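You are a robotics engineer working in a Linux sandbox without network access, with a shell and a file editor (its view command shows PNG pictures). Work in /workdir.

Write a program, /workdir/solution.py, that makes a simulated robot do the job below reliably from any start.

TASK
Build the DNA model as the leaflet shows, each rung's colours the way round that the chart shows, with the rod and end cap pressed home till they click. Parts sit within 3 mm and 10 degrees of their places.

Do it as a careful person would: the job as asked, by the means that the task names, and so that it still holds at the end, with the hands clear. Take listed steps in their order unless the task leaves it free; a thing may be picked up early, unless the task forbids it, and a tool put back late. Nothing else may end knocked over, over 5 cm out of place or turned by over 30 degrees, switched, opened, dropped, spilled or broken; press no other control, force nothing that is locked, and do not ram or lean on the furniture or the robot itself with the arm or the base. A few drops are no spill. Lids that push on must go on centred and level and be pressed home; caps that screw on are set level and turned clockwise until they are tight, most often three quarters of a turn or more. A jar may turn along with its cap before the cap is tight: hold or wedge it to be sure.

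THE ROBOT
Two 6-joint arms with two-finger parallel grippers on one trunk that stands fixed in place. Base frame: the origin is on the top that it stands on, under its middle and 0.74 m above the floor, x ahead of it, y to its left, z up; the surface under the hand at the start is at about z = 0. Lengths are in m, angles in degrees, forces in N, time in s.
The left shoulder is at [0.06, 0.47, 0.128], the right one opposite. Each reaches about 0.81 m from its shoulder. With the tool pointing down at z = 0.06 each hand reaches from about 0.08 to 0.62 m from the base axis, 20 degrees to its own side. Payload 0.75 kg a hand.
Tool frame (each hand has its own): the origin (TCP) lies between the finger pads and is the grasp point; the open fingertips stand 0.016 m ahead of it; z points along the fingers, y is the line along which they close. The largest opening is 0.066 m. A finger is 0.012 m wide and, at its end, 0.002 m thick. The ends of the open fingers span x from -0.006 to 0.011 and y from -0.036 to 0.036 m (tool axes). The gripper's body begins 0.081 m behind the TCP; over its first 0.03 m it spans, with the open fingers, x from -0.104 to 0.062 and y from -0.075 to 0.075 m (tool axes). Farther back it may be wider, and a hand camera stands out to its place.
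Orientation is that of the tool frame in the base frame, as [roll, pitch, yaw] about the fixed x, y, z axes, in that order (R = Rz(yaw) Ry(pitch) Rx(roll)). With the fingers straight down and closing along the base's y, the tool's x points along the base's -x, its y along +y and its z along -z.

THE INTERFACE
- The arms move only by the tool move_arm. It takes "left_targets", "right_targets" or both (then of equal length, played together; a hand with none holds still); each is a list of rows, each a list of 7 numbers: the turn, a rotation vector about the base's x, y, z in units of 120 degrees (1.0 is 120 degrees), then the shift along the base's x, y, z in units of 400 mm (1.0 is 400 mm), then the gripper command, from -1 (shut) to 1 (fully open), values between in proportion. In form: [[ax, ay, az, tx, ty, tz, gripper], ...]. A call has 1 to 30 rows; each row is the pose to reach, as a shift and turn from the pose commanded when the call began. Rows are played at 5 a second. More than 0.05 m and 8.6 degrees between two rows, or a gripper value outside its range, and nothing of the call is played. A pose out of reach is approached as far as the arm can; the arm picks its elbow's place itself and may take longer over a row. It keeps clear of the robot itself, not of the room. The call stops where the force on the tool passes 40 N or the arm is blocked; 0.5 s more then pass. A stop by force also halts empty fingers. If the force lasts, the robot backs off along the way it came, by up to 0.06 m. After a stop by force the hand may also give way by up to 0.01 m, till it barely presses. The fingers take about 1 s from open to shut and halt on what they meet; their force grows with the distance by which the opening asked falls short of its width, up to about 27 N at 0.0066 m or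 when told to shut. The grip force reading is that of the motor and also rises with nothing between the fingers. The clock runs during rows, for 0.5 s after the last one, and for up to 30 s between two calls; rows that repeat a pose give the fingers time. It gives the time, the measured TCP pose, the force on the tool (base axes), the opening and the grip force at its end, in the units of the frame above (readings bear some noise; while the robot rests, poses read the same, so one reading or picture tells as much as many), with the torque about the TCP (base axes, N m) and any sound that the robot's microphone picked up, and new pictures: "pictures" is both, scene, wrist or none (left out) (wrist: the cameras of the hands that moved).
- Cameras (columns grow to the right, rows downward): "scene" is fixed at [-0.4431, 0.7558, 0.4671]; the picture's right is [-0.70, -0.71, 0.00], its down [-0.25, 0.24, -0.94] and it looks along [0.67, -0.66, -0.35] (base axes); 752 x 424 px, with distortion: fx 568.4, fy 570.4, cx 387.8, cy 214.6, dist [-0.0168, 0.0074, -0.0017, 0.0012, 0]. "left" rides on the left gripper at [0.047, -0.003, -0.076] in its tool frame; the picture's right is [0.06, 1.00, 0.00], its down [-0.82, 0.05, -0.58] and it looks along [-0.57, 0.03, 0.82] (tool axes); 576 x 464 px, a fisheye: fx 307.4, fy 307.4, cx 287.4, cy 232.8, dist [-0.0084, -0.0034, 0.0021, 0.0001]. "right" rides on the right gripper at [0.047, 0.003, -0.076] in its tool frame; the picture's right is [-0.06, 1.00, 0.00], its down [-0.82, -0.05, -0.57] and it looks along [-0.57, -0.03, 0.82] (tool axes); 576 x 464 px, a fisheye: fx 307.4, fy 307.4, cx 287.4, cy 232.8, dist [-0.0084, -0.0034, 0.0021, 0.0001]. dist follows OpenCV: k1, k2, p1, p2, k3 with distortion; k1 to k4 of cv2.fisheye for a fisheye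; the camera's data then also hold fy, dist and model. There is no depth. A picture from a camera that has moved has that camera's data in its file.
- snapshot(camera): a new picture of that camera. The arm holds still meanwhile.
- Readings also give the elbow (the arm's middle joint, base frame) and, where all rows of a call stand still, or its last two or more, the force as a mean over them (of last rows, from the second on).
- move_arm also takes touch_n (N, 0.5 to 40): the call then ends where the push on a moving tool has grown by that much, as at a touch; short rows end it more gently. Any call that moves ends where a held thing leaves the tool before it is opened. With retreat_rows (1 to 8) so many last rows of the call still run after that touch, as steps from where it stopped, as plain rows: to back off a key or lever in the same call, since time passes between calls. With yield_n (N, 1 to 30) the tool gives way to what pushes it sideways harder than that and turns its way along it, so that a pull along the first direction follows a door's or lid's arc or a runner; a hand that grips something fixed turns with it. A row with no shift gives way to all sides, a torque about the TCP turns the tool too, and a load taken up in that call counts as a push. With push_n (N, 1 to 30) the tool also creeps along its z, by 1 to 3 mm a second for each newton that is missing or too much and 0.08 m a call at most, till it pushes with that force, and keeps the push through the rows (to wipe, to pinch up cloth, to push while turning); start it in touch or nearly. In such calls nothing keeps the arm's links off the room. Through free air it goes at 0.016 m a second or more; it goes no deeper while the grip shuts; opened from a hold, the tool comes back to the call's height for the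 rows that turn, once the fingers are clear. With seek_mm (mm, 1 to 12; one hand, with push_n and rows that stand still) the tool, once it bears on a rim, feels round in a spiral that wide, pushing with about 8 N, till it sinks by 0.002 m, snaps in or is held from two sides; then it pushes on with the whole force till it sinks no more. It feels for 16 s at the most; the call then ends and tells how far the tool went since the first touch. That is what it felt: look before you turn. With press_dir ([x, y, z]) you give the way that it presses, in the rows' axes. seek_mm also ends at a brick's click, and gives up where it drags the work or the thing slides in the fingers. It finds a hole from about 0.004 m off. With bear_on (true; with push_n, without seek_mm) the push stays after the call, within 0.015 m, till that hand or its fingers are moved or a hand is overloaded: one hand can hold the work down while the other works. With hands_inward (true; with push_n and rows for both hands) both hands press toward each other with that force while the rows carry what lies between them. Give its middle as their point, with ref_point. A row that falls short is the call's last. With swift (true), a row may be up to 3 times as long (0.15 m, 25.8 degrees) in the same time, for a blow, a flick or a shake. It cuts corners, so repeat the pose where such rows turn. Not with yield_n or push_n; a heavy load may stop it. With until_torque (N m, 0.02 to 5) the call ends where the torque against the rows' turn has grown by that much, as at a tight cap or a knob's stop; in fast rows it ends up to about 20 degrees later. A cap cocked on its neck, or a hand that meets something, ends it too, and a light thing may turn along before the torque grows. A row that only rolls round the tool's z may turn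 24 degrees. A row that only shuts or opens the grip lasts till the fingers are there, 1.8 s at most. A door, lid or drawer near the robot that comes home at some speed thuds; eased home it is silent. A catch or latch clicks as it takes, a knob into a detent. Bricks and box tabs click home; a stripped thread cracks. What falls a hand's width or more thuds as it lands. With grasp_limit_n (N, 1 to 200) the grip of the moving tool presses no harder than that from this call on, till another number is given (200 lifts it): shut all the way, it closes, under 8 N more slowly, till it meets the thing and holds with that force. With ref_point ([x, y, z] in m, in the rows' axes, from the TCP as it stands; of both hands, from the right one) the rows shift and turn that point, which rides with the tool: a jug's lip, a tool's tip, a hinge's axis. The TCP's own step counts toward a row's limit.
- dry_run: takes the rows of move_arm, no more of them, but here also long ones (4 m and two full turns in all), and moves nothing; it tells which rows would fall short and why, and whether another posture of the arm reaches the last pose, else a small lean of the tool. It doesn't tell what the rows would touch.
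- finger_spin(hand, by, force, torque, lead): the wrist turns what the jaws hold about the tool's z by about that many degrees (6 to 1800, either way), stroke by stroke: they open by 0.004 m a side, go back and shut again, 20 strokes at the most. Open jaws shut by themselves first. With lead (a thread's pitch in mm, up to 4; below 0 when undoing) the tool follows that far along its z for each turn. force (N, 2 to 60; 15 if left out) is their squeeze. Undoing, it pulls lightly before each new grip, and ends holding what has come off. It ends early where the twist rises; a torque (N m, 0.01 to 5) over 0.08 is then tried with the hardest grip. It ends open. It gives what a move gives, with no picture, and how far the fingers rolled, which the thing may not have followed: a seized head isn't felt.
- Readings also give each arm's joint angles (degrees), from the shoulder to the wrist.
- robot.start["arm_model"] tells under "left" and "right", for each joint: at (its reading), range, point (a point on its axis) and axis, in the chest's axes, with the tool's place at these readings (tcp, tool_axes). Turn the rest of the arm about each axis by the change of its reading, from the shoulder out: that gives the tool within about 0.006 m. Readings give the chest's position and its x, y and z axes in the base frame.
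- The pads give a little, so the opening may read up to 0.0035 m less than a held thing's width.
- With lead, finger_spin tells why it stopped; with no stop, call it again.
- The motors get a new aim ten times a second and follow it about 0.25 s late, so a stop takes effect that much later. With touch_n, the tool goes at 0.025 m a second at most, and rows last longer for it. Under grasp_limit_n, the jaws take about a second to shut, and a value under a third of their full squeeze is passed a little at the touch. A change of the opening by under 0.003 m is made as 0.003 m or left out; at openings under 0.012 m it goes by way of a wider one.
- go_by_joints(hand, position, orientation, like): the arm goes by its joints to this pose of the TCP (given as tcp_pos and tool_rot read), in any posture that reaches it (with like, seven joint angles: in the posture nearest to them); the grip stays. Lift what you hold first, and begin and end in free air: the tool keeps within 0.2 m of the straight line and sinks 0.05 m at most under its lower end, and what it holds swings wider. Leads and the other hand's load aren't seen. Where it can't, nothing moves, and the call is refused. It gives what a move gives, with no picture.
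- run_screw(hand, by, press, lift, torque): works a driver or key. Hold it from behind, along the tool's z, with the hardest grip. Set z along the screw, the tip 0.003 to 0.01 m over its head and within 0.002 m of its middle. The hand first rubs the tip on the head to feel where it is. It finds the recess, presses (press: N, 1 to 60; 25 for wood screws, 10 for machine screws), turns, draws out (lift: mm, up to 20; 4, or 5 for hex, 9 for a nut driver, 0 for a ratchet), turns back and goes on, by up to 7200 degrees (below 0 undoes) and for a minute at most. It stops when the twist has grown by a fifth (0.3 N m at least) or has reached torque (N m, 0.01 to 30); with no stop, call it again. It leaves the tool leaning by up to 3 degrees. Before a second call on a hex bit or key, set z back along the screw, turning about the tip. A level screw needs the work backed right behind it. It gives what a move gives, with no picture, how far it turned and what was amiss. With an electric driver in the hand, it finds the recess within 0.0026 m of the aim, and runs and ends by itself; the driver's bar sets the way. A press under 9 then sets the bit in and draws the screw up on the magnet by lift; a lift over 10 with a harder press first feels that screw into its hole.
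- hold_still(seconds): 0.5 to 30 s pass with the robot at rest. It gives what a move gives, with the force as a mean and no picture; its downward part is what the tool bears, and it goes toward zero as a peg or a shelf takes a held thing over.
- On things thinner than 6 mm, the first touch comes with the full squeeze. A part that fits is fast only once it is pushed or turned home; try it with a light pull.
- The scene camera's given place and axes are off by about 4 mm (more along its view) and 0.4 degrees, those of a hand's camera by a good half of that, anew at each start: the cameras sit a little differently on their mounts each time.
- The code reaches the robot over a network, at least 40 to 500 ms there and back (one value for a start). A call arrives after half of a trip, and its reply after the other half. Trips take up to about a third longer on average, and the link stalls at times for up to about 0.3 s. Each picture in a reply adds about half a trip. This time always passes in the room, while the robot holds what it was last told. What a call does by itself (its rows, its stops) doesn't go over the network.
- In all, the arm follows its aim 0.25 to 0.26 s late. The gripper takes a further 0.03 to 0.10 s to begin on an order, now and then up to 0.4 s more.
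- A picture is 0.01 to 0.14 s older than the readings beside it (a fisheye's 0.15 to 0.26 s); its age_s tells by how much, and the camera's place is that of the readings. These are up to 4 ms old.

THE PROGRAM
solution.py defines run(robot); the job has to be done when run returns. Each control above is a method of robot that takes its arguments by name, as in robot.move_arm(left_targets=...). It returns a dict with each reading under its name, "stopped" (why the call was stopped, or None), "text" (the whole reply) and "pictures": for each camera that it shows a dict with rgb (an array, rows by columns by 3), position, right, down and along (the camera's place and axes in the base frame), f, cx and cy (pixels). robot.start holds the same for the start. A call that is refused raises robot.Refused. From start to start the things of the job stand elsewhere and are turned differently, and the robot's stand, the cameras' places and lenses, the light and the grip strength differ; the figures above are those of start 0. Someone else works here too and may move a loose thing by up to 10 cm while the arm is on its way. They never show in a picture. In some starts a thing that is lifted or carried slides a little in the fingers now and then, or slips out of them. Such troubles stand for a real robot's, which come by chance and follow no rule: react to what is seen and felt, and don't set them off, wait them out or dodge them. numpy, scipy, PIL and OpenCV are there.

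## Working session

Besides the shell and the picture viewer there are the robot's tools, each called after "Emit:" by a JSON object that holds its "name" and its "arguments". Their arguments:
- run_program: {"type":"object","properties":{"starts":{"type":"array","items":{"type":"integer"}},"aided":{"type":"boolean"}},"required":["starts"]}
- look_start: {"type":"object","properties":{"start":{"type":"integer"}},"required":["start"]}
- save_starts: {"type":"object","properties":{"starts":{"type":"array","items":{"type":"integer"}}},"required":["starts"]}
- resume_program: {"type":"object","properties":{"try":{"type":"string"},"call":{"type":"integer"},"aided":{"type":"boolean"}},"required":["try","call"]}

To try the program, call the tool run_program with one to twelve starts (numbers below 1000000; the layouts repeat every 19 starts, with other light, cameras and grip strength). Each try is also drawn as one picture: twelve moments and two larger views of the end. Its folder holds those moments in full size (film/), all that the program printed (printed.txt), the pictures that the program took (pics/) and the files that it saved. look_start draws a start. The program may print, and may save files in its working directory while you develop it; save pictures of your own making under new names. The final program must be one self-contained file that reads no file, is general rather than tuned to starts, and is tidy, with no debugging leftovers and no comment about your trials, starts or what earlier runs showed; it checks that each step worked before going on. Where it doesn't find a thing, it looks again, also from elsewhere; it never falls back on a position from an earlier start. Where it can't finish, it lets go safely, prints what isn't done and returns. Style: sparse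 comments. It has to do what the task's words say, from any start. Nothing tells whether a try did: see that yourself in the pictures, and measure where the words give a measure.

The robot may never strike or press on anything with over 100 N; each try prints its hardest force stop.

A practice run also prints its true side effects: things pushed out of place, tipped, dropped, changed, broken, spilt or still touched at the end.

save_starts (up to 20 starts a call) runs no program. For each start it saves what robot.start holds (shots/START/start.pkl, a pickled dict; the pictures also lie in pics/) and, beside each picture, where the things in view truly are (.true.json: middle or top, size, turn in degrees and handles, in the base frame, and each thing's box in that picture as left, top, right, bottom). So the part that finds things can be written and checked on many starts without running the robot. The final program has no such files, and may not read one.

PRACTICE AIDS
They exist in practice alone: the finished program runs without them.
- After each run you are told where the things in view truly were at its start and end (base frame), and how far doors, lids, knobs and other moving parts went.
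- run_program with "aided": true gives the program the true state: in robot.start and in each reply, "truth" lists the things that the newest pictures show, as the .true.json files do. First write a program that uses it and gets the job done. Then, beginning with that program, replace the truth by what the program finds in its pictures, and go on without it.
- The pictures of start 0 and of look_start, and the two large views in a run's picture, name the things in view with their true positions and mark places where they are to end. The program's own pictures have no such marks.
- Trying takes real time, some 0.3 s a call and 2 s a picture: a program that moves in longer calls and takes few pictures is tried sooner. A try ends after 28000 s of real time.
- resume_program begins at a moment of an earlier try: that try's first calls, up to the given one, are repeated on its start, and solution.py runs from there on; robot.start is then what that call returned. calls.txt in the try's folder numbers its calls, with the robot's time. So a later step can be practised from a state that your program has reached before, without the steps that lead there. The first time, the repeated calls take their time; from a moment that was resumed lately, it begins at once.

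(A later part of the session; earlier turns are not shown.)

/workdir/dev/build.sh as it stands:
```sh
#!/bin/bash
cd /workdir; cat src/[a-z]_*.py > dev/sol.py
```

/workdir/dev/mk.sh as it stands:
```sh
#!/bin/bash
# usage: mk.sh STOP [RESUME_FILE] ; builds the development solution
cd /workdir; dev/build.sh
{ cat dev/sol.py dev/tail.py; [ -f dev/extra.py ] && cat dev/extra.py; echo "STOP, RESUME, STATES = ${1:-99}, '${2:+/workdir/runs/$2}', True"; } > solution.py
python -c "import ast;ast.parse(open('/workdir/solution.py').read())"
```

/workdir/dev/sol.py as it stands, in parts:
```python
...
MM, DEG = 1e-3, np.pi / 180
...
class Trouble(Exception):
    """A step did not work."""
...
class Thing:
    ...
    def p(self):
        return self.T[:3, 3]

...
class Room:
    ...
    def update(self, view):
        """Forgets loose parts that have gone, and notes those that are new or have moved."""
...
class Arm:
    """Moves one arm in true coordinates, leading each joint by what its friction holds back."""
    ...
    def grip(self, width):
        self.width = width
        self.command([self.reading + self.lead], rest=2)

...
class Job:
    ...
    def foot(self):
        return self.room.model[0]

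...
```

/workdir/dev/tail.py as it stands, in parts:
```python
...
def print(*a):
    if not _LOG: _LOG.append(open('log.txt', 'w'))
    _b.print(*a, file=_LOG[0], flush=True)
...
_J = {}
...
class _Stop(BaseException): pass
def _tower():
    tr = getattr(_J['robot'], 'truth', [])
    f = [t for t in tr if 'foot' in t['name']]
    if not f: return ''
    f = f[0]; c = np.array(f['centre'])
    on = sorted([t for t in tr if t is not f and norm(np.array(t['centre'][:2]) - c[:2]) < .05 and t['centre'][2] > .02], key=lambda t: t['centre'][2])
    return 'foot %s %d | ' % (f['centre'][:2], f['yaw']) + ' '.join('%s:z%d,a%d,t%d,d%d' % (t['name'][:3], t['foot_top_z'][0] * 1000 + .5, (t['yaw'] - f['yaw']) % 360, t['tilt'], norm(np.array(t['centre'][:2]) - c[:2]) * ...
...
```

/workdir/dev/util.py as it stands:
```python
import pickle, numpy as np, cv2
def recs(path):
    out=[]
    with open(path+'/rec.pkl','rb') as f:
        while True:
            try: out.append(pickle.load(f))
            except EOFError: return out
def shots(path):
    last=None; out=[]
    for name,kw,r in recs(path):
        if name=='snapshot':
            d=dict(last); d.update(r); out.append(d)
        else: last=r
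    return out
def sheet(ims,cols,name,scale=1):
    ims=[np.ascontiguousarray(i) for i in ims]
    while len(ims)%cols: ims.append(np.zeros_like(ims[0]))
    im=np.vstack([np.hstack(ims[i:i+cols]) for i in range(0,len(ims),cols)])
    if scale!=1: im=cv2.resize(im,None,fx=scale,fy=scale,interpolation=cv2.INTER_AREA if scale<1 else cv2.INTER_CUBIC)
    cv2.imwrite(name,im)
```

```bash
cd /workdir; cat src/c_vision.py
```

```text
# ---------------------------------------------------------------- pictures

# Corners of one finger's hull, y from its inner face.
FINGER = np.array([(s * x, y, z) for s in (1, -1) for x, y, z in (
    (5.3, 0, 16), (5.3, 2, 16), (23, 20, -34), (29, 1, -52), (31, 20, -56), (24, 2, -90), (24, 20, -90))]) * MM
FINGER[:, 0] += 2.6 * MM

# How far a fit may shift and turn a thing from where it is expected, in its own axes.
UNSURE = np.r_[10 * MM, 10 * MM, .3 * MM, .1 * DEG, .1 * DEG, 10 * DEG]
STANDING = np.r_[10 * MM, 10 * MM, 1 * MM, .1 * DEG, .1 * DEG, 10 * DEG]
ANY_WAY = np.r_[4 * MM, 4 * MM, 2 * MM, 8 * DEG, 8 * DEG, 10 * DEG]
HALF_TURN = np.arange(-90, 90, 2) * DEG


def picture_pose(picture):
    u, _, v = np.linalg.svd(np.array([picture['right'], picture['down'], picture['along']]).T)
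    return pose(u @ v, picture['position'])


class View:
    """A hand camera's picture with its place."""

    def __init__(self, picture, geometry, opening):
        self.geometry, self.opening = geometry, opening
        self.q = ik(geometry.side, picture_pose(picture) @ inv(geometry.nominal))
        self.play = np.zeros(6)
        self.focal = np.array([picture['f'], picture['fy']])
        self.centre, self.lens = np.array([picture['cx'], picture['cy']]), np.array(picture['dist'])
        self.rgb = picture['rgb'].astype(np.float32)
        self.linear = (self.rgb / 255) ** 2.2
        self.prepare()

    def prepare(self):
        self.T = self.geometry.camera(self.q) @ twist(self.play)
        self.free = self.open_area()
        self.table = self.table_colour()
        self.masks = self.colour_masks()

    @property
    def eye(self):
        return self.T[:3, 3]

    def stretch(self, t):
        return np.polyval(np.r_[self.lens[3::-1], 1], t * t)

    def pixel(self, Q):
        r = np.maximum(norm(Q[..., :2]), 1e-12)
        t = np.arctan2(r, Q[..., 2])
        return self.centre + self.focal * Q[..., :2] * (t * self.stretch(t) / r)[..., None]

    def project(self, P):
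        return self.pixel(move(inv(self.T), P))

    def ray(self, uv):
        x = (np.asarray(uv, float) - self.centre) / self.focal
        t = r = np.maximum(norm(x), 1e-9)
        for _ in range(3):
            t = r / self.stretch(t)
        return np.concatenate([x * (np.sin(t) / r)[..., None], np.cos(t)[..., None]], -1) @ self.T[:3, :3].T

    def on_level(self, uv, z):
        d = self.ray(uv)
        return self.eye + d * ((z - self.eye[2]) / np.minimum(d[..., 2], -1e-3))[..., None]

    @staticmethod
    def sample(image, uv):
        grid = np.asarray(uv, np.float32).reshape(-1, uv.shape[-2], 2)
        return cv2.remap(image, grid, None, cv2.INTER_LINEAR).reshape(uv.shape[:-1] + image.shape[2:])

    def shows(self, P):
        return self.sample(self.free, self.project(P)) > .99

    def hides(self, things, P):
        return (cast(things, self.eye, unit(P - self.eye))[0] < norm(P - self.eye)).any()

    def open_area(self):
        """The part of the picture that the fingers leave free."""
        rows, cols = np.indices(self.rgb.shape[:2])
        fingers = np.zeros(rows.shape, np.uint8)
        f = np.linspace(0, 1, 12)[:, None, None, None]
        for s in (1, -1):
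            Q = move(inv(self.geometry.mount()), (FINGER + (0, self.opening / 2, 0)) * (1, s, 1))
            uv = self.pixel(Q[:, None] * f + Q * (1 - f)).reshape(-1, 2)
            cv2.fillConvexPoly(fingers, cv2.convexHull(np.round(uv).astype(np.int32)), 1)
        free = (fingers == 0) & (np.hypot(cols - self.centre[0], rows - self.centre[1]) < 328) & (rows < 440)
        return cv2.erode(free.astype(np.float32), np.ones((7, 7)), borderValue=0)

    def table_colour(self):
        uv = np.mgrid[4:self.rgb.shape[1]:8, 4:self.rgb.shape[0]:8].reshape(2, -1).T
        uv = uv[self.free[uv[:, 1], uv[:, 0]] > 0]
        P, colours = self.on_level(uv, 0), self.rgb[uv[:, 1], uv[:, 0]]
        inside = (np.abs(P[:, 0] - .24) < .19) & (np.abs(P[:, 1]) < .55)
        colours = colours[inside] if inside.sum() > 60 else colours
        return np.median(colours[colours[:, 1] >= np.percentile(colours[:, 1], 40)], 0)

    def colour_masks(self):
        soft = cv2.GaussianBlur(self.rgb, (0, 0), .8) / (self.table * np.float32([.97, 1, 1.12]))
        h, s, v = cv2.split(cv2.cvtColor(soft, cv2.COLOR_RGB2HSV))
        found = dict(red=(s > .28) & ((h < 12) | (h > 340)), green=(s > .2) & (h > 105) & (h < 160),
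                     blue=(s > .28) & (h > 213) & (h < 245), yellow=(s > .42) & (h > 39) & (h < 60),
                     foot=(s > .14) & (h > 185) & (h < 213) & (v < .85), dark=(v < .58) & (s < .22),
                     orange=(s > .36) & (h > 13) & (h < 28), wood=(s > .3) & (h > 26) & (h < 38),
                     bare=(s > .08) & (s < .26) & (h > 36) & (h < 62) & (v > .55))
        return {name: mask.astype(np.uint8) * (self.free > 0) for name, mask in found.items()}

    def share(self, colour, P):
        """How many of the points in sight have a colour; None where most are out of sight."""
        seen = self.shows(P)
        return self.sample(self.masks[colour], self.project(P))[seen].mean() if seen.mean() > .6 else None

    def blobs(self, colour, z, least, most):
        """Whole patches of a colour within a range of areas (square mm): outline at height z and middle pixel."""
        inner = cv2.erode(self.free, np.ones((3, 3)))
        for contour in cv2.findContours(self.masks[colour], cv2.RETR_EXTERNAL, cv2.CHAIN_APPROX_NONE)[0]:
            uv, moments = contour[:, 0], cv2.moments(cv2.convexHull(contour))
            if moments['m00'] > 25 and inner[uv[:, 1], uv[:, 0]].mean() > .9:
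                rim = self.on_level(uv, z)[:, :2].astype(np.float32)
                if least < cv2.contourArea(cv2.convexHull(rim)) / MM ** 2 < most:
                    yield rim, np.array([moments['m10'], moments['m01']]) / moments['m00']

    def spot(self, missing=()):
        """Loose parts on the table, roughly placed, each with points of it and their pixels."""
        found = []
        for kind, other in PAIRS.items():
            ends = [[uv for _, uv in self.blobs(c, 9 * MM, 230, 1300)] for c in (kind, other)]
            for pair in (np.array([u, v]) for u in ends[0] for v in ends[1]):
                A, B = self.on_level(pair, 9 * MM)
                T = pose(rz(np.arctan2(*(A - B)[1::-1])), (A + B) / 2 * (1, 1, 0))
                if 46 * MM < norm(A - B) < 66 * MM and (kind in missing or self.has_beads(T, norm(A - B) / (56 * MM))):
                    found.append((Thing(kind, T), np.array([(28, 0, 9), (-28, 0, 9)]) * MM, pair))
        for kind, colour, z, least, most in (('spacer', 'dark', 8, 500, 1250), ('cap', 'orange', 11, 330, 1150)):
            strict, grounds = (.75, ('bare', 'foot')) if kind in missing else (1, ('bare',))
            for rim, uv in self.blobs(colour, z * MM, least * strict, most):
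                p, (width, length) = self.on_level(uv, z * MM), np.sort(cv2.minAreaRect(rim)[1])
                solid = cv2.contourArea(rim) > .85 * cv2.contourArea(cv2.convexHull(rim))
                alone = sum(self.share(ground, p + CIRCLE * (length / 2 + 6 * MM)) or 0 for ground in grounds) > .5
                if solid and alone and width > strict * max(20 * MM, length / 1.8):
                    found.append((Thing(kind, shift(*p[:2])), np.array([(0, 0, z * MM)]), uv[None]))
        return [f for f in found if -.1 < f[0].p[0] < .62 and abs(f[0].p[1]) < .65]

    def has_beads(self, T, scale):
        """Tells a real rung from a printed one or a chance pair by its hole and dark beads."""
        beads = (move(T, np.array([s * 47.5 * scale, s * 15.5 * scale, 16]) * MM + 3 * MM * CIRCLE) for s in (1, -1))
        shares = [share for share in (self.share('dark', bead) for bead in beads) if share is not None]
        return min(shares, default=0) > .25 and (self.share('dark', move(T, (0, 0, .014) + .004 * CIRCLE)) or 0) > .1

    def lacks(self, thing):
        """Whether a loose part's place is in plain sight and the part is not there."""
        return any((self.share('bare', P) or 0) > .6 for _, P in thing.marks())

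    def bears_out(self, thing):
        """Whether a loose part's colours show where they should."""
        shares = [self.share(tint, P) for tint, P in thing.marks()]
        return min((share for share in shares if share is not None), default=0) > .3

    def mismatch(self, scene, centre, radius):
        """How unlike the picture a scene looks round a point."""
        across = np.mgrid[-1:1:60j, -1:1:60j, :1].reshape(3, -1).T
        P = centre + radius * across[norm(across) < 1] @ self.T[:3, :3].T
        P = P[self.shows(P)]
        if not len(P):
            return 1
        seen = self.sample(self.rgb, self.project(P)) / self.table
        d = np.log((seen + .1) / (cast(scene, self.eye, unit(P - self.eye))[1] + .1))
        light = d.mean(1)
        return np.minimum(norm(d - light[:, None]) + .5 * np.abs(light), .5).mean()

    def edges(self, thing, scene, reach):
        """Matches a thing's outline: its points, their normals and pixels in the picture, weights, number sought."""
        P, ways = outline(thing.shape, move(inv(thing.T), self.eye))
        W = move(thing.T, P)
        uv = self.project(W)
        t = unit(self.project(move(thing.T, P + 1e-4 * ways)) - uv)
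        n = t[:, ::-1] * (1, -1)
        rays = self.ray(uv + np.array([0, 1.2, -1.2, 2.8, -2.8])[:, None, None] * n).reshape(-1, 3)
        depth, colour = cast(scene, self.eye, rays)
        colour = colour.reshape(5, -1, 3)
        step = (colour[1] - colour[2]) * self.table
        size = norm(step)
        good = (depth[:len(P)] > norm(W - self.eye) - 1.2 * MM) & (size > .07 * norm(self.table)) & self.shows(W)
        good &= norm(colour[1] - colour[3]) + norm(colour[2] - colour[4]) < .05
        P, uv, t, n, step, size = (a[good] for a in (P, uv, t, n, step, size))
        if not len(P):
            return P, n, uv, size, 0

        def profile(image, s):
            across = uv[:, None] + n[:, None] * s[..., None]
            return sum(self.sample(image, across + k * t[:, None]) for k in (-1, 0, 1)) / 3

        s = np.arange(-reach - 1.5, reach + 1.6, .5)
        values = profile(self.rgb, s)
        slope, s = values[:, 4:] - values[:, :-4], s[2:-2]
        g = np.einsum('nsc,nc->ns', slope, unit(step))
        g *= np.clip(g / (norm(slope) + 1e-6), 0, 1) ** 2
        peaks = (g[:, 1:-1] >= g[:, :-2]) & (g[:, 1:-1] >= g[:, 2:])
        score = np.minimum(g[:, 1:-1], .6 * size[:, None]) * (1 - .5 * (s[1:-1] / reach) ** 2) * peaks
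        best = score.argmax(1) + 1
        a, b, c = (g[np.arange(len(P)), best + k] for k in (-1, 0, 1))
        offset = s[best] + np.clip(.25 * (a - c) / np.minimum(a - 2 * b + c, -1e-6), -.5, .5)
        # Blur acts on light, not on pixel values: the edge lies where the light is halfway.
        light = profile(self.linear, offset[:, None] + np.linspace(-2.5, 2.5, 11))
        light -= light[:, :2].mean(1, keepdims=True)
        span = light[:, -2:].mean(1)
        risen = np.einsum('nsc,nc->n', light[:, 1:-1], span) / 9 / (norm(span) ** 2 + 1e-9)
        offset += np.clip((.5 - risen) * 4.5, -1, 1)
        found = uv + n * offset[:, None]
        good = (score.max(1) > 0) & (b > np.maximum(.15 * size, 3)) & (self.sample(self.free, found) > .5)
        return P[good], n[good], found[good], np.clip(b / 25, .3, 1)[good], len(P)

    def misfit(self, T, P, n, found):
        """Pixel errors of points on a thing at T, and their slopes for a small motion in the camera's frame."""
        Q = move(inv(self.T) @ T, P)
        uv = self.pixel(Q)
        g = ((self.pixel(Q + 1e-6 * np.eye(3)[:, None]) - uv) * n).sum(-1).T / 1e-6
        return ((uv - found) * n).sum(1), np.c_[g, np.cross(Q, g)]


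def carry_over(T):
    """Turns a small motion in a thing's frame into one in the frame that T is given in."""
    R = T[:3, :3]
    return np.block([[R, np.cross(T[:3, 3], R.T).T], [np.zeros((3, 3)), R]])


def put(group, T):
    """Moves things as one body so that the first comes to T."""
    motion = T @ np.linalg.inv(group[0].T)
    for thing in group:
        thing.T = motion @ thing.T


def fit(views, group, scene, spread, reaches=(10, 7, 4, 2.5, 2), frame=None):
    """Moves things as one body onto their outlines. Gives the share of edges that match, and their number."""
    lead, scene = group[0], [t for t in scene if t not in group] + group
    start = frame = lead.T if frame is None else frame
    within = inv(frame) @ lead.T
    prior = np.diag((spread * np.r_[[1] * 5, .001 if lead.kind in ROUND else 1]) ** -2)
    for reach in reaches:
        links = [(v, t, *v.edges(t, scene, reach)) for v in views for t in group if t.kind != 'rod' or t is lead]
        for _ in range(4):
            H, b, matched = prior.copy(), prior @ untwist(inv(start) @ frame), 0
            for view, thing, P, n, found, weight, _ in links:
                r, J = view.misfit(thing.T, P, n, found)
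                J = J @ carry_over(inv(view.T) @ frame)
                weight = weight / (1 + (r / (.2 * reach + .3)) ** 2)
                H, b = H + J.T @ (J * weight[:, None]), b + J.T @ (weight * r)
                matched += int((np.abs(r) < 1.2).sum())
            frame = frame @ twist(-np.linalg.solve(H, b))
            put(group, frame @ within)
    return matched / max(sum(link[-1] for link in links), 1), matched


def match_face(view, T, scene, marks):
    """How well marks on the upper face of a spacer at T match the picture, for each of the turns in HALF_TURN."""
    P = np.dstack([*np.mgrid[-13:13.1:.4, -13:13.1:.4], np.full((66, 66), 16)]) * MM
    ring, P = np.abs(norm(P[..., :2]) - 9.7 * MM) < 3.1 * MM, move(T, P)
    rays = unit(P - view.eye).reshape(-1, 3)
    ring &= cast(scene, view.eye, rays)[0].reshape(ring.shape) > norm(P - view.eye)

    def detail(image):
        soft = [cv2.GaussianBlur(image * ring, (0, 0), s) / (cv2.GaussianBlur(ring * 1., (0, 0), s) + 1e-9) for s in (1, 6)]
        return unit((soft[0] - soft[1])[ring])

    seen = detail(np.log(view.sample(view.rgb, view.project(P)).mean(2) + 5.))
    model, scores = Thing('spacer', T), []
    model.shape = model.shape[1:] + marks
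    for a in HALF_TURN:
        model.T = T @ turn(a + TEETH_TURN)
        scores.append(seen @ detail(cast([model], view.eye, rays)[1][:, 1].reshape(ring.shape)))
    return np.array(scores)


def find_teeth(view, spacer, scene):
    """Turns the spacer to where its two teeth show. Tells whether they show clearly."""
    scores = match_face(view, spacer.T, [t for t in scene if t is not spacer], TEETH)
    k = scores.argmax()
    clear = scores[k] > np.roll(scores, -k)[12:-11].max() + .12
    print('   teeth', round(HALF_TURN[k] / DEG), round(scores[k], 2), round(np.roll(scores, -k)[12:-11].max(), 2)) #dbg
    if clear:
        spacer.T = spacer.T @ turn(HALF_TURN[k])
    return clear


def settle(views, part, scene):
    """Finds how a fallen part rests, by comparing each way with the pictures. Tells whether it was seen."""
    others, rung = [t for t in scene if t is not part], part.kind in PAIRS
    rests = [UPRIGHT, OVERTURNED] + (ON_EDGE if rung else [turn(a * DEG) @ LYING for a in range(0, 360, 15)])
    trials = [Thing(part.kind, on_table(part.T @ shift(*MIDDLE)) @ rest) for rest in rests]
    costs, shares, grooved = np.array([-.004 * trial.T[:3, 2] @ part.laid for trial in trials]), np.zeros(len(rests)), 0
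    for view in views:
        for k, trial in enumerate(trials):
            shares[k] += fit([view], [trial], others, ANY_WAY if rung else UNSURE, (14, 9, 5, 3, 2), shift(*trial.middle))[0]
            costs[k] += view.mismatch(others + [trial], part.middle, .06 if rung else .025)
        if part.kind == 'spacer':
            groove, teeth = (match_face(view, trials[0].T, others, marks).max() for marks in (GROOVE, TEETH))
            grooved += groove - teeth
    k = int(grooved > 0) if grooved and costs.argmin() < 2 else costs.argmin()
    best = trials[k]
    print('   settle', part.kind, k, round(tilt(best.T) / DEG), best.middle.round(4), round(shares[k] / max(len(views), 1), 2), round(grooved, 2), ((costs - costs.min()) * 1000).round().astype(int)) #dbg
    fit(views, [best], others, ANY_WAY if rung else UNSURE, (14, 9, 5, 3, 2), shift(*best.middle))
    flat = pose(rz(yaw(best.T) if rung else yaw(part.T)), best.middle * (1, 1, 0)) @ rests[k]
    print('      joint', best.middle.round(4), round(tilt(best.T) / DEG)) #dbg
    part.T = best.T if k == 0 and (tilt(best.T) > 5 * DEG or best.p[2] > 5 * MM) else flat
    return shares[k] > .35 * len(views)


def find_top(view, top, scene):
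    """How far the rod's upper end is from a point, by contrast of any kind along its outline; None if unseen."""
    Z, a = np.array([0, 0, 1]), np.arctan2(*(view.eye - top)[1::-1])
    ring, drop = CIRCLE @ rz(a).T, np.linspace(4, 44, 12)[:, None] * MM * Z
    flanks = [rz(a + s * np.arccos(5 * MM / norm((view.eye - top)[:2])))[:, 0] * 5 * MM - drop for s in (1, -1)]
    P = top + np.vstack([2.95 * MM * ring, 5 * MM * ring[4:13] - 2.2 * MM * Z, *flanks])
    ways = np.vstack([np.cross(ring, Z), np.cross(ring[4:13], Z), [Z] * 24])
    weight = view.shows(P) * (cast(scene, view.eye, unit(P - view.eye))[0] > norm(P - view.eye))
    weight = weight * np.repeat((1, 1.5, .7), (16, 9, 24))
    t = unit(view.project(P + 1e-4 * ways) - view.project(P))
    offsets = np.mgrid[-7:7.1:.25, -7:7.1:.25, :1].reshape(3, -1).T * MM
    uv, soft = view.project(P + offsets[:, None]), cv2.GaussianBlur(view.rgb, (0, 0), .6)
    across, along = (norm(view.sample(soft, uv + d) - view.sample(soft, uv - d)) for d in (t[:, ::-1] * (1, -1), t))
    edge = np.maximum(across - along, 0)
    score = edge / (edge + .07 * norm(view.table)) @ weight / max(weight.sum(), 25)
    score = cv2.GaussianBlur(score.reshape(57, 57), (0, 0), 1).ravel()
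    best = offsets[score.argmax()]
    rival = score[norm(offsets - best) > 2 * MM].max()
    print('   top', (best / MM)[:2], round(score.max(), 2), round(rival, 2), (weight > 0).sum()) #dbg
    return best if score.max() > max(.25, 1.25 * rival) else None
```

```bash
cd /workdir; cat > dev/extra.py <<'EOF'
_pick, _command = Job.pick, Arm.command
_D = dict(arm=None, rows=0, count=0, dice=None)
def _pick2(self, arm, part, grip):
    _pick(self, arm, part, grip)
    if _D['dice'] is None: _D['dice'] = np.random.default_rng(int(abs(self.foot.p[0]) * 1e7))
    chance = dict(red=.14, yellow=.14, spacer=.45, cap=.45).get(part.kind, 0)
    if _D['count'] < 5 and _D['dice'].random() < chance:
        _D.update(arm=arm, rows=int(_D['dice'].integers(3, 9)), count=_D['count'] + 1)
def _command2(self, aims, rest=1):
    if _D['arm'] is not self or not self.held or len(aims) < 2:
        return _command(self, aims, rest)
    if len(aims) < _D['rows']:
        _D['rows'] = max(_D['rows'] - len(aims), 2)
        return _command(self, aims, rest)
    n = _D['rows']; _D['arm'] = None
    _command(self, aims[:max(n - 2, 1)], 0)
    self.width = self.opening + 8 * MM
    _command(self, aims[max(n - 2, 1):n] or aims[-1:], 2)
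    print('DROP', self.held.kind, self.held.p.round(3))
    self.grip(0)
    self.lead = np.zeros(6)
    raise Trouble('dropped')
Job.pick, Arm.command = _pick2, _command2
def note_trouble(kind, error):
    _J.setdefault('troubles', []).append('%d:%s:%s' % (_J['robot'].n, kind, str(error)[:30]))
    print('TRUE', _tower())
    if len(_J['troubles']) > 16: raise _Stop()
EOF
dev/mk.sh 99
```

```text
(no output)
```

Emit:
{"name": "run_program", "arguments": {"starts": [57,58,59,60,61,62], "aided": true}}

```text
start 57: the program ran to its end; ended at 1992 s after 1099 calls; force stops 0; side effects: none; picture: runs/041_start57/film.png
truly, at the start (base frame, m): model foot middle [0.131, -0.013, 0.017], turned 101.0 degrees; black spacer middle [0.362, 0.131, 0.01], turned -149.0 degrees; red and green rung middle [0.141, -0.232, 0.012], turned -167.0 degrees; red and green rung middle [0.349, 0.361, 0.012], turned -85.0 degrees; yellow and blue rung middle [0.152, 0.183, 0.012], turned 5.0 degrees; yellow and blue rung middle [0.317, 0.044, 0.012], turned -9.0 degrees; yellow and blue rung middle [0.341, -0.511, 0.012], turned -34.0 degrees; red and green rung middle [0.179, 0.115, 0.012], turned 3.0 degrees; yellow and blue rung middle [0.303, -0.081, 0.012], turned -58.0 degrees; red and green rung middle [0.202, 0.267, 0.012], turned -1.0 degrees; red and green rung middle [0.324, 0.19, 0.012], turned 0.0 degrees; yellow and blue rung middle [0.116, -0.151, 0.012], turned -2.0 degrees; yellow and blue rung middle [0.314, -0.206, 0.012], turned 166.0 degrees; red and green rung middle [0.029, -0.345, 0.012], turned 2.0 degrees; name plate middle [0.238, -0.363, 0.043], turned -13.0 degrees; centre rod middle [0.309, -0.379, 0.13], turned -103.0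 degrees
truly, at the end (base frame, m): model foot middle [0.131, -0.013, 0.017], turned 101.0 degrees; black spacer middle [0.131, -0.013, 0.04], turned -115.0 degrees; red and green rung middle [0.131, -0.013, 0.073], turned -43.0 degrees; red and green rung middle [0.131, -0.013, 0.185], turned -151.0 degrees; yellow and blue rung middle [0.131, -0.013, 0.105], turned 29.0 degrees; yellow and blue rung middle [0.131, -0.013, 0.121], turned 65.0 degrees; yellow and blue rung middle [0.131, -0.013, 0.201], turned -114.0 degrees; red and green rung middle [0.131, -0.013, 0.057], turned 101.0 degrees; yellow and blue rung middle [0.131, -0.013, 0.217], turned 101.0 degrees; red and green rung middle [0.131, -0.013, 0.169], turned 174.0 degrees; red and green rung middle [0.131, -0.013, 0.137], turned -79.0 degrees; yellow and blue rung middle [0.131, -0.013, 0.089], turned 172.0 degrees; yellow and blue rung middle [0.131, -0.013, 0.153], turned -43.0 degrees; red and green rung middle [0.131, -0.013, 0.233], turned 137.0 degrees; name plate middle [0.176, -0.004, 0.028], turned -79.0 degrees; end cap middle [0.131, -0.013, 0.254], turned -58.0 degrees
16 steps; ['289:yellow:dropped', '350:yellow:dropped', '573:yellow:dropped', '627:yellow:dropped', '709:yellow:there is no way to take it', '752:yellow:there is no way to take it', '795:yellow:there is no way to take it', '837:yellow:there is no way to take it', '906:yellow:it is not in sight', '1035:cap:dropped']

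start 58: the program ran to its end; ended at 2763 s after 1265 calls; force stops 0; side effects: none; picture: runs/041_start58/film.png
truly, at the start (base frame, m): model foot middle [0.267, -0.002, 0.017], turned -83.0 degrees; black spacer middle [0.403, 0.501, 0.01], turned -86.0 degrees; red and green rung middle [0.24, -0.223, 0.012], turned -169.0 degrees; red and green rung middle [0.138, 0.358, 0.012], turned 5.0 degrees; yellow and blue rung middle [0.281, 0.235, 0.012], turned -6.0 degrees; yellow and blue rung middle [0.424, 0.078, 0.012], turned -80.0 degrees; yellow and blue rung middle [0.383, -0.313, 0.012], turned 1.0 degrees; red and green rung middle [0.273, 0.13, 0.012], turned -4.0 degrees; yellow and blue rung middle [0.385, -0.06, 0.012], turned 89.0 degrees; red and green rung middle [0.297, 0.343, 0.012], turned 21.0 degrees; red and green rung middle [0.423, 0.234, 0.012], turned -18.0 degrees; yellow and blue rung middle [0.276, -0.141, 0.012], turned 171.0 degrees; yellow and blue rung middle [0.433, -0.191, 0.012], turned -10.0 degrees; red and green rung middle [0.177, -0.377, 0.012], turned 81.0 degrees; name plate middle [0.378, -0.4, 0.043], turned -1.0 degrees; centre rod middle [0.451, -0.401, 0.13], turned -91.0 degrees
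truly, at the end (base frame, m): model foot middle [0.267, -0.002, 0.017], turned -83.0 degrees; black spacer middle [0.267, -0.002, 0.04], turned -118.0 degrees; red and green rung middle [0.267, -0.002, 0.057], turned -82.0 degrees; red and green rung middle [0.138, 0.358, 0.012], turned 5.0 degrees; yellow and blue rung middle [0.268, -0.002, 0.089], turned -10.0 degrees; yellow and blue rung middle [0.347, 0.048, 0.015], turned -52.0 degrees; yellow and blue rung middle [0.267, -0.001, 0.201], turned 62.0 degrees; red and green rung middle [0.268, -0.002, 0.169], turned -11.0 degrees; yellow and blue rung middle [0.267, -0.002, 0.121], turned -118.0 degrees; red and green rung middle [0.268, -0.002, 0.073], turned 134.0 degrees; red and green rung middle [0.267, -0.002, 0.137], turned 98.0 degrees; yellow and blue rung middle [0.267, -0.002, 0.105], turned -154.0 degrees; yellow and blue rung middle [0.268, -0.002, 0.153], turned 134.0 degrees; red and green rung middle [0.267, -0.001, 0.185], turned 26.0 degrees; name plate middle [0.222, -0.008, 0.028], turned 98.0 degrees; centre rod middle [0.267, -0.002, 0.134], turned -23.0 degrees
13 steps; ['119:spacer:dropped', '190:spacer:dropped', '265:spacer:dropped', '500:yellow:dropped', '644:yellow:dropped', '813:yellow:there is no way to take it', '855:yellow:there is no way to take it', '896:yellow:there is no way to take it', '939:yellow:there is no way to take it', '980:yellow:there is no way to take it', '1019:yellow:there is no way to take it', '1062:yellow:there is no way to take it', '1103:yellow:there is no way to take it', '1142:yellow:there is no way to take it', '1185:yellow:there is no way to take it', '1226:yellow:there is no way to take it', '1265:yellow:there is no way to take it']

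start 59: the program ran to its end; ended at 1533 s after 813 calls; force stops 0; side effects: none; picture: runs/041_start59/film.png
truly, at the start (base frame, m): model foot middle [0.239, -0.009, 0.017], turned -96.0 degrees; black spacer middle [0.41, 0.391, 0.01], turned 177.0 degrees; red and green rung middle [0.214, -0.255, 0.012], turned 176.0 degrees; red and green rung middle [0.411, 0.303, 0.012], turned -8.0 degrees; yellow and blue rung middle [0.219, 0.194, 0.012], turned 179.0 degrees; yellow and blue rung middle [0.44, 0.084, 0.012], turned 177.0 degrees; yellow and blue rung middle [0.395, -0.309, 0.012], turned 12.0 degrees; red and green rung middle [0.234, 0.119, 0.012], turned -10.0 degrees; yellow and blue rung middle [0.428, 0.015, 0.012], turned -2.0 degrees; red and green rung middle [0.138, 0.313, 0.012], turned -64.0 degrees; red and green rung middle [0.431, 0.228, 0.012], turned -7.0 degrees; yellow and blue rung middle [0.227, -0.155, 0.012], turned 151.0 degrees; yellow and blue rung middle [0.398, -0.199, 0.012], turned -1.0 degrees; red and green rung middle [0.212, -0.38, 0.012], turned 142.0 degrees; name plate middle [0.351, -0.408, 0.043], turned -11.0 degrees; centre rod middle [0.423, -0.421, 0.13], turned -101.0 degrees
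truly, at the end (base frame, m): model foot middle [0.239, -0.009, 0.017], turned -96.0 degrees; black spacer middle [0.239, -0.009, 0.04], turned 48.0 degrees; red and green rung middle [0.239, -0.009, 0.057], turned -96.0 degrees; red and green rung middle [0.239, -0.009, 0.233], turned -59.0 degrees; yellow and blue rung middle [0.239, -0.009, 0.105], turned -168.0 degrees; yellow and blue rung middle [0.239, -0.009, 0.121], turned -132.0 degrees; yellow and blue rung middle [0.239, -0.009, 0.201], turned 48.0 degrees; red and green rung middle [0.239, -0.009, 0.073], turned 120.0 degrees; yellow and blue rung middle [0.239, -0.009, 0.217], turned -96.0 degrees; red and green rung middle [0.239, -0.009, 0.137], turned 84.0 degrees; red and green rung middle [0.239, -0.009, 0.169], turned -24.0 degrees; yellow and blue rung middle [0.239, -0.009, 0.089], turned -24.0 degrees; yellow and blue rung middle [0.239, -0.009, 0.153], turned 120.0 degrees; red and green rung middle [0.239, -0.009, 0.185], turned 12.0 degrees; name plate middle [0.192, -0.005, 0.028], turned 84.0 degrees; end cap middle [0.239, -0.009, 0.254], turned -32.0 degrees
16 steps; ['160:red:dropped', '234:red:dropped', '353:yellow:dropped', '674:yellow:dropped']

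start 60: the program ran to its end; ended at 2144 s after 1165 calls; force stops 0; side effects: none; picture: runs/041_start60/film.png
truly, at the start (base frame, m): model foot middle [0.234, -0.009, 0.017], turned -19.0 degrees; black spacer middle [0.12, 0.298, 0.01], turned -66.0 degrees; red and green rung middle [0.144, -0.169, 0.012], turned -41.0 degrees; red and green rung middle [0.38, 0.407, 0.012], turned 121.0 degrees; yellow and blue rung middle [0.283, 0.137, 0.012], turned 8.0 degrees; yellow and blue rung middle [0.437, 0.091, 0.012], turned 170.0 degrees; yellow and blue rung middle [0.443, -0.264, 0.012], turned 10.0 degrees; red and green rung middle [0.418, 0.207, 0.012], turned 77.0 degrees; yellow and blue rung middle [0.397, -0.044, 0.012], turned -127.0 degrees; red and green rung middle [0.217, 0.438, 0.012], turned -161.0 degrees; red and green rung middle [0.142, 0.174, 0.012], turned -119.0 degrees; yellow and blue rung middle [0.395, -0.149, 0.012], turned 0.0 degrees; yellow and blue rung middle [0.442, -0.529, 0.012], turned 9.0 degrees; red and green rung middle [0.256, -0.416, 0.012], turned 95.0 degrees; name plate middle [0.406, -0.406, 0.043], turned 5.0 degrees; centre rod middle [0.479, -0.4, 0.13], turned -85.0 degrees
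truly, at the end (base frame, m): model foot middle [0.234, -0.009, 0.017], turned -19.0 degrees; black spacer middle [0.234, -0.009, 0.04], turned 123.0 degrees; red and green rung middle [0.234, -0.009, 0.057], turned -21.0 degrees; red and green rung middle [0.234, -0.009, 0.137], turned 160.0 degrees; yellow and blue rung middle [0.234, -0.009, 0.105], turned -92.0 degrees; yellow and blue rung middle [0.233, -0.009, 0.201], turned 123.0 degrees; yellow and blue rung middle [0.234, -0.009, 0.089], turned 52.0 degrees; red and green rung middle [0.234, -0.009, 0.169], turned 52.0 degrees; yellow and blue rung middle [0.234, -0.009, 0.121], turned -56.0 degrees; red and green rung middle [0.234, -0.009, 0.185], turned 87.0 degrees; red and green rung middle [0.022, 0.058, 0.011], turned 142.0 degrees; yellow and blue rung middle [0.234, -0.009, 0.153], turned -164.0 degrees; yellow and blue rung middle [0.233, -0.009, 0.217], turned -20.0 degrees; red and green rung middle [0.234, -0.009, 0.073], turned -164.0 degrees; name plate middle [0.218, -0.052, 0.028], turned -19.0 degrees; end cap middle [0.217, 0.285, 0.011], turned 79.0 degrees
14 steps; ['332:yellow:dropped', '460:red:dropped', '498:red:dropped', '564:red:dropped', '720:red:there is no way to take it', '759:red:there is no way to take it', '795:red:there is no way to take it', '831:red:there is no way to take it', '869:red:there is no way to take it', '905:red:there is no way to take it', '941:red:there is no way to take it', '979:red:there is no way to take it', '1019:red:there is no way to take it', '1054:red:there is no way to take it', '1092:red:there is no way to take it', '1130:red:there is no way to take it', '1165:red:there is no way to take it']

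start 61: the program ran to its end; ended at 1438 s after 861 calls; force stops 0; side effects: none; picture: runs/041_start61/film.png
truly, at the start (base frame, m): model foot middle [0.421, 0.037, 0.017], turned -100.0 degrees; black spacer middle [0.203, 0.395, 0.01], turned -20.0 degrees; red and green rung middle [0.288, -0.196, 0.012], turned -85.0 degrees; red and green rung middle [0.388, 0.305, 0.012], turned -4.0 degrees; yellow and blue rung middle [0.421, 0.495, 0.012], turned -170.0 degrees; yellow and blue rung middle [0.432, 0.169, 0.012], turned -173.0 degrees; yellow and blue rung middle [0.323, -0.468, 0.012], turned 38.0 degrees; red and green rung middle [0.395, 0.39, 0.012], turned -159.0 degrees; yellow and blue rung middle [0.436, -0.116, 0.012], turned 179.0 degrees; red and green rung middle [0.147, 0.286, 0.012], turned 111.0 degrees; red and green rung middle [0.424, 0.24, 0.012], turned 0.0 degrees; yellow and blue rung middle [0.221, 0.016, 0.012], turned -118.0 degrees; yellow and blue rung middle [0.464, -0.206, 0.012], turned -4.0 degrees; red and green rung middle [0.2, -0.327, 0.012], turned -77.0 degrees; name plate middle [0.387, -0.342, 0.043], turned 34.0 degrees; centre rod middle [0.447, -0.301, 0.13], turned -56.0 degrees
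truly, at the end (base frame, m): model foot middle [0.421, 0.037, 0.017], turned -100.0 degrees; black spacer middle [0.421, 0.037, 0.04], turned -136.0 degrees; red and green rung middle [0.422, 0.037, 0.137], turned 81.0 degrees; red and green rung middle [0.421, 0.037, 0.233], turned -64.0 degrees; yellow and blue rung middle [0.421, 0.038, 0.201], turned 44.0 degrees; yellow and blue rung middle [0.422, 0.037, 0.105], turned -171.0 degrees; yellow and blue rung middle [0.422, 0.037, 0.217], turned -100.0 degrees; red and green rung middle [0.422, 0.037, 0.073], turned 116.0 degrees; yellow and blue rung middle [0.422, 0.037, 0.121], turned -135.0 degrees; red and green rung middle [0.421, 0.037, 0.057], turned -100.0 degrees; red and green rung middle [0.422, 0.037, 0.169], turned -28.0 degrees; yellow and blue rung middle [0.422, 0.037, 0.089], turned -28.0 degrees; yellow and blue rung middle [0.422, 0.037, 0.153], turned 116.0 degrees; red and green rung middle [0.421, 0.037, 0.185], turned 8.0 degrees; name plate middle [0.376, 0.046, 0.028], turned 80.0 degrees; end cap middle [0.421, 0.037, 0.254], turned 91.0 degrees
16 steps; ['116:spacer:dropped', '162:spacer:dropped', '261:spacer:dropped', '745:cap:dropped', '792:cap:dropped']

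start 62: the program ran to its end; ended at 1865 s after 999 calls; force stops 0; side effects: none; picture: runs/041_start62/film.png
truly, at the start (base frame, m): model foot middle [0.139, 0.046, 0.017], turned -90.0 degrees; black spacer middle [0.251, 0.345, 0.01], turned -87.0 degrees; red and green rung middle [0.232, -0.214, 0.012], turned -14.0 degrees; red and green rung middle [0.406, 0.276, 0.012], turned -126.0 degrees; yellow and blue rung middle [0.251, 0.273, 0.012], turned 3.0 degrees; yellow and blue rung middle [0.404, 0.172, 0.012], turned 174.0 degrees; yellow and blue rung middle [0.376, -0.272, 0.012], turned -3.0 degrees; red and green rung middle [0.251, 0.187, 0.012], turned -25.0 degrees; yellow and blue rung middle [0.383, -0.119, 0.012], turned -13.0 degrees; red and green rung middle [0.408, 0.403, 0.012], turned 179.0 degrees; red and green rung middle [0.364, 0.031, 0.012], turned -111.0 degrees; yellow and blue rung middle [0.162, -0.103, 0.012], turned 149.0 degrees; yellow and blue rung middle [0.389, -0.195, 0.012], turned -1.0 degrees; red and green rung middle [0.201, -0.377, 0.012], turned -103.0 degrees; name plate middle [0.336, -0.356, 0.043], turned -6.0 degrees; centre rod middle [0.408, -0.363, 0.13], turned -96.0 degrees
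truly, at the end (base frame, m): model foot middle [0.139, 0.046, 0.017], turned -90.0 degrees; red and green rung middle [0.139, 0.046, 0.073], turned 126.0 degrees; red and green rung middle [0.139, 0.047, 0.185], turned 19.0 degrees; yellow and blue rung middle [0.139, 0.047, 0.105], turned -161.0 degrees; yellow and blue rung middle [0.139, 0.046, 0.153], turned 126.0 degrees; yellow and blue rung middle [0.138, 0.047, 0.201], turned 54.0 degrees; red and green rung middle [0.139, 0.046, 0.057], turned -90.0 degrees; yellow and blue rung middle [0.139, 0.046, 0.089], turned -17.0 degrees; red and green rung middle [0.408, 0.403, 0.012], turned 179.0 degrees; red and green rung middle [0.139, 0.047, 0.169], turned -18.0 degrees; yellow and blue rung middle [0.139, 0.047, 0.121], turned -126.0 degrees; yellow and blue rung middle [0.399, -0.23, 0.011], turned 29.0 degrees; red and green rung middle [0.139, 0.046, 0.137], turned 90.0 degrees; name plate middle [0.093, 0.047, 0.028], turned -90.0 degrees; centre rod middle [0.139, 0.046, 0.134], turned -29.0 degrees; end cap middle [0.245, 0.471, 0.011], turned 36.0 degrees
13 steps; ['117:spacer:dropped', '457:yellow:dropped', '531:yellow:there is no way to take it', '564:yellow:there is no way to take it', '597:yellow:there is no way to take it', '630:yellow:there is no way to take it', '663:yellow:there is no way to take it', '696:yellow:there is no way to take it', '733:yellow:there is no way to take it', '768:yellow:there is no way to take it', '801:yellow:there is no way to take it', '836:yellow:there is no way to take it', '869:yellow:there is no way to take it', '900:yellow:there is no way to take it', '935:yellow:there is no way to take it', '968:yellow:there is no way to take it', '999:yellow:there is no way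 to take it']
```

```bash
cd /workdir/runs; for s in 57 58 60 62; do echo == $s; grep -n "DROP\|settle\|joint\|TROUBLE" 041_start$s/log.txt | grep -v "joint angles" | cut -c1-150 | awk 'NR<=200' | tail -n +1 | head -44 | tail -26; done
```

```text
== 57
605:DROP yellow [ 0.224 -0.105  0.165]
606:  TROUBLE yellow dropped
623:   settle yellow 3 94 [ 0.3088 -0.0737  0.0156] 0.58 0 [52 83 85  0]
624:      joint [ 0.3095 -0.0719  0.0158] 84
629:   settle yellow 3 97 [ 0.3088 -0.0748  0.0169] 0.37 0 [35 70 54  0]
630:      joint [ 0.3098 -0.0719  0.016 ] 86
677:  TROUBLE yellow there is no way to take it
691:   settle yellow 3 95 [ 0.309  -0.0737  0.016 ] 0.56 0 [102  89  71   0]
692:      joint [ 0.3099 -0.0724  0.0162] 86
697:   settle yellow 3 95 [ 0.3089 -0.0739  0.0164] 0.47 0 [45 59 32  0]
698:      joint [ 0.3095 -0.0718  0.0159] 85
699:  TROUBLE yellow there is no way to take it
714:   settle yellow 3 96 [ 0.3087 -0.0741  0.0162] 0.6 0 [109  87  90   0]
715:      joint [ 0.31   -0.0719  0.0159] 83
720:   settle yellow 3 96 [ 0.3089 -0.0749  0.0171] 0.42 0 [58 21 27  0]
721:      joint [ 0.3097 -0.0718  0.016 ] 84
722:  TROUBLE yellow there is no way to take it
736:   settle yellow 3 95 [ 0.3087 -0.0735  0.0162] 0.48 0 [79 72 66  0]
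737:      joint [ 0.3099 -0.0724  0.0162] 85
742:   settle yellow 3 97 [ 0.3093 -0.0752  0.0176] 0.49 0 [41 31 28  0]
743:      joint [ 0.3098 -0.0719  0.0159] 85
744:  TROUBLE yellow there is no way to take it
758:   settle yellow 3 96 [ 0.3085 -0.0742  0.0161] 0.56 0 [49 79 73  0]
759:      joint [ 0.3099 -0.0721  0.0159] 86
764:   settle yellow 3 97 [ 0.309  -0.0747  0.017 ] 0.29 0 [15 36  1  0]
765:      joint [ 0.3098 -0.0721  0.0161] 86
== 58
252:   settle spacer 17 90 [0.4041 0.2879 0.013 ] 0.64 0.19 [192 127  92  69  47   8  36  90 148 152 167 146 142  97  86  62  40   0  28  83 130 147 1
253:      joint [0.4045 0.2871 0.0141] 90
275:   settle spacer 0 0 [0.4026 0.2564 0.0091] 0.94 -0.73 [  0  45 207 133 153 201 169 152 140 134 165 142 132 151 208 133 150 198 169 143 187 134 16
276:      joint [0.4034 0.2553 0.0103] 0
461:DROP yellow [0.431 0.075 0.194]
462:  TROUBLE yellow dropped
481:   settle yellow 0 16 [0.351  0.0453 0.0125] 0.51 0 [  0  72 107  60]
482:      joint [0.3517 0.0452 0.0133] 15
552:   settle red 0 1 [0.2796 0.1276 0.0089] 0.74 0 [  0  76 174 183]
553:      joint [0.2799 0.1282 0.0101] 1
596:DROP yellow [ 0.434 -0.195  0.068]
597:  TROUBLE yellow dropped
616:   settle yellow 0 16 [0.351  0.0453 0.0122] 0.51 0 [ 0 75 96 64]
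617:      joint [0.3519 0.0453 0.0135] 14
623:   settle yellow 0 1 [ 0.4342 -0.1953  0.0087] 0.69 0 [  0  68 195 110]
624:      joint [ 0.4346 -0.195   0.0089] 0
767:  TROUBLE yellow there is no way to take it
785:   settle yellow 0 16 [0.3517 0.0438 0.0132] 0.46 0 [  0  80 102 142]
786:      joint [0.352  0.0452 0.013 ] 13
787:  TROUBLE yellow there is no way to take it
807:   settle yellow 0 16 [0.3499 0.0449 0.0119] 0.47 0 [  0  80 102 143]
808:      joint [0.3521 0.0457 0.0135] 13
809:  TROUBLE yellow there is no way to take it
829:   settle yellow 0 16 [0.3501 0.0447 0.0118] 0.47 0 [  0  75 103 144]
830:      joint [0.352  0.0454 0.0134] 12
831:  TROUBLE yellow there is no way to take it
== 60
580:   settle red 0 1 [0.1335 0.1406 0.0085] 0.75 0 [  0  74 158 171]
581:      joint [0.1338 0.1412 0.0091] 1
708:  TROUBLE red there is no way to take it
726:   settle red 1 166 [0.0187 0.0549 0.0125] 0.48 0 [48  0 65 45]
727:      joint [0.0199 0.055  0.0134] 164
728:  TROUBLE red there is no way to take it
746:   settle red 1 167 [0.0178 0.0559 0.0119] 0.47 0 [43  0 72 40]
747:      joint [0.02   0.0551 0.0141] 168
748:  TROUBLE red there is no way to take it
766:   settle red 1 166 [0.0187 0.0549 0.0129] 0.48 0 [48  0 62 46]
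767:      joint [0.0199 0.0547 0.014 ] 166
768:  TROUBLE red there is no way to take it
786:   settle red 1 166 [0.0188 0.0549 0.0129] 0.46 0 [45  0 73 47]
787:      joint [0.02   0.0545 0.0138] 166
788:  TROUBLE red there is no way to take it
806:   settle red 1 166 [0.0188 0.0551 0.0129] 0.48 0 [48  0 68 40]
807:      joint [0.0199 0.0545 0.0137] 166
808:  TROUBLE red there is no way to take it
827:   settle red 1 165 [0.0191 0.055  0.0135] 0.46 0 [56  0 76 53]
828:      joint [0.0201 0.0547 0.014 ] 165
829:  TROUBLE red there is no way to take it
848:   settle red 1 167 [0.0185 0.055  0.013 ] 0.48 0 [58  0 79 47]
849:      joint [0.0204 0.0543 0.0134] 165
850:  TROUBLE red there is no way to take it
872:   settle red 1 169 [0.0205 0.0549 0.0133] 0.5 0 [58  0 72 72]
873:      joint [0.0201 0.0548 0.0142] 167
== 62
613:   settle yellow 1 168 [ 0.399  -0.2284  0.0126] 0.51 0 [ 55   0 101 114]
614:      joint [ 0.3993 -0.2279  0.0117] 167
615:  TROUBLE yellow there is no way to take it
628:   settle yellow 1 168 [ 0.399  -0.2286  0.0128] 0.51 0 [ 56   0 108  65]
629:      joint [ 0.3993 -0.2277  0.0117] 167
630:  TROUBLE yellow there is no way to take it
646:   settle yellow 1 168 [ 0.3986 -0.2288  0.0125] 0.51 0 [ 55   0 102 105]
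647:      joint [ 0.399  -0.2279  0.0113] 166
648:  TROUBLE yellow there is no way to take it
663:   settle yellow 1 168 [ 0.3989 -0.2286  0.0127] 0.5 0 [ 55   0 102  74]
664:      joint [ 0.3993 -0.2278  0.0114] 167
665:  TROUBLE yellow there is no way to take it
678:   settle yellow 1 168 [ 0.3989 -0.2282  0.0126] 0.5 0 [ 55   0 128  74]
679:      joint [ 0.3993 -0.2278  0.0116] 167
680:  TROUBLE yellow there is no way to take it
693:   settle yellow 1 168 [ 0.3989 -0.2286  0.0129] 0.49 0 [54  0 95 64]
694:      joint [ 0.3992 -0.2278  0.0115] 166
695:  TROUBLE yellow there is no way to take it
710:   settle yellow 1 168 [ 0.3991 -0.2285  0.0124] 0.5 0 [55  0 95 65]
711:      joint [ 0.3993 -0.2277  0.0115] 166
712:  TROUBLE yellow there is no way to take it
725:   settle yellow 1 168 [ 0.399  -0.2285  0.0127] 0.51 0 [ 55   0 101 106]
726:      joint [ 0.3992 -0.2279  0.0118] 167
727:  TROUBLE yellow there is no way to take it
740:   settle yellow 1 168 [ 0.399  -0.2286  0.0126] 0.5 0 [55  0 99 76]
741:      joint [ 0.3994 -0.2281  0.0117] 166
```

```bash
cd /workdir; cat dev/ov.py dev/st.py dev/t_plan.py
```

```text
import sys,cv2,numpy as np
# usage: ov.py cols scale y0 y1 x0 x1 run:n ...
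cols,sc,y0,y1,x0,x1=int(sys.argv[1]),float(sys.argv[2]),*map(int,sys.argv[3:7])
ims=[]
for a in sys.argv[7:]:
    r,ns=a.split(':')
    for n in ns.split(','):
        im=cv2.imread('/workdir/runs/%s/ov%03d_v.jpg'%(r,int(n)))[y0:y1,x0:x1].copy()
        cv2.putText(im,r[-8:]+' '+n,(5,25),0,.8,(0,255,255),2); ims.append(im)
while len(ims)%cols: ims.append(ims[0]*0)
cv2.imwrite('/tmp/a.jpg',cv2.resize(np.vstack([np.hstack(ims[i:i+cols]) for i in range(0,len(ims),cols)]),None,fx=sc,fy=sc,interpolation=cv2.INTER_AREA))
"""Loads a saved state with its view."""
import sys, pickle, glob, re
from util import *
exec(open('/workdir/dev/sol.py').read().split('def run(robot)')[0], globals())
_t = open('/workdir/dev/tail.py').read()
exec(_t[_t.index('def _live'):_t.index('class _Stop')], globals())
np.set_printoptions(suppress=True, linewidth=200)
_R = {}
live = _live
def state(run, n):
    path = '/workdir/runs/' + run
    if run not in _R: _R.clear(); _R[run] = recs(path)
    R = _R[run]
    f = sorted(glob.glob(path + '/st%03d_*.pkl' % n))[0]
    d, before, k, opening = pickle.load(open(f, 'rb'))
    job = _live(d, {})
    m = re.search(r"RESUME, STATES = \d+, '(.*)'", open(path + '/solution.py').read()).group(1)
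    off = pickle.load(open(m, 'rb'))[2] if m else 0
    arm = job.arms[k]
    r = R[n - off][2]
    return job, arm, View(r['pictures'][arm.side], arm.geometry, opening), r.get('truth')
def crop(v, P, half=45, S=4, gain=1):
    u, w = v.project(P)
    im = cv2.getRectSubPix(np.clip(v.rgb[:, :, ::-1] * gain, 0, 255).astype(np.uint8), (2 * half, 2 * half), (float(u), float(w)))
    return cv2.resize(im, None, fx=S, fy=S, interpolation=cv2.INTER_CUBIC)
from st import *
import time,copy,builtins
def load(run,k=0):
    job=live(pickle.load(open('/workdir/runs/%s/ck%02d.pkl'%(run,k),'rb'))[0],{})
    r=job.room; x,y=GRID[...,0],GRID[...,1]
    r.wall=np.percentile(np.where(r.table,y,0).min(1)[(x[:,0]>.28)&(x[:,0]<.45)],80)
    for a in job.arms: a.wall=r.wall
    r.fixed=np.where((x<.3)|(r.fixed==1),0,r.fixed); r.fixed[y<r.wall-CELL]=1; r.fixed=np.maximum(r.fixed,robot_relief()).astype(np.float32)
    return job
def setT(arm,T): arm.reading=arm.geometry.read(ik(arm.side,T))
def go(R,a,T):
    t=time.time(); w=Space(R,[a.held]).route(a,T); setT(a,T)
    return '%d/%.1fs'%(len(w),time.time()-t)
def sim(job,verb=False,routes=True):
    R,arms=job.room,job.arms; foot=R.model[0]; n=0; worst=0; fails=[]
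    for kind,seat in STEPS[len(R.model)-1:]:
        for k in range(4):
            t=time.time(); rise=sum(mouth(kind,seat))
            try: part,arm,grip,A,B,last=plan(R,arms,kind,foot.T@seat,rise)
            except Trouble as e:
                fails.append((len(R.model)-1,kind,str(e))); part=R.of(kind)[0]; part.T=foot.T@seat; R.model.append(part); break
            t=time.time()-t; worst=max(worst,t)
            part.T=A; r1=r2=''
            try:
                if routes:
                    arm.opening=OPEN; r1=go(R,arm,A@grip.T@BACK); setT(arm,A@grip.T); arm.pinch=grip; arm.take(part); arm.opening=grip.width; arm.width=0
                    if kind not in LOOSE: setT(arm,raised(arm.T,.035))
                    r2=go(R,arm,raised(B@grip.T,rise if last else .025))
            except Trouble as e: fails.append((len(R.model)-1,kind,str(e)))
            arm.held=None; setT(arm,B@grip.T@BACK); part.T=B; arm.opening=arm.width=grip.gape
            if verb: builtins.print('    ',kind,arm.side,grip.name,A[:2,3].round(3),'->',B[:2,3].round(3),last,'%.1fs'%t,r1,r2)
            if last: R.model.append(part); break
            n+=1
        else: fails.append((len(R.model)-1,kind,'loop')); part.T=foot.T@seat; R.model.append(part)
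    return 'foot %s %d relays %d worst %.1fs %s'%(foot.p[:2].round(3),yaw(foot.T)/DEG,n,worst,fails)
import st; st.print=lambda *a:None
RUNS=['008_start2']+['013_start%d'%k for k in (1,5,13)]+['016_start%d'%k for k in (6,7,8,10,11,12)]
if __name__=='__main__':
    for run in sys.argv[1:] or RUNS:
        job=load(run)
        builtins.print(run,sim(job,len(sys.argv)>1),flush=True)
```

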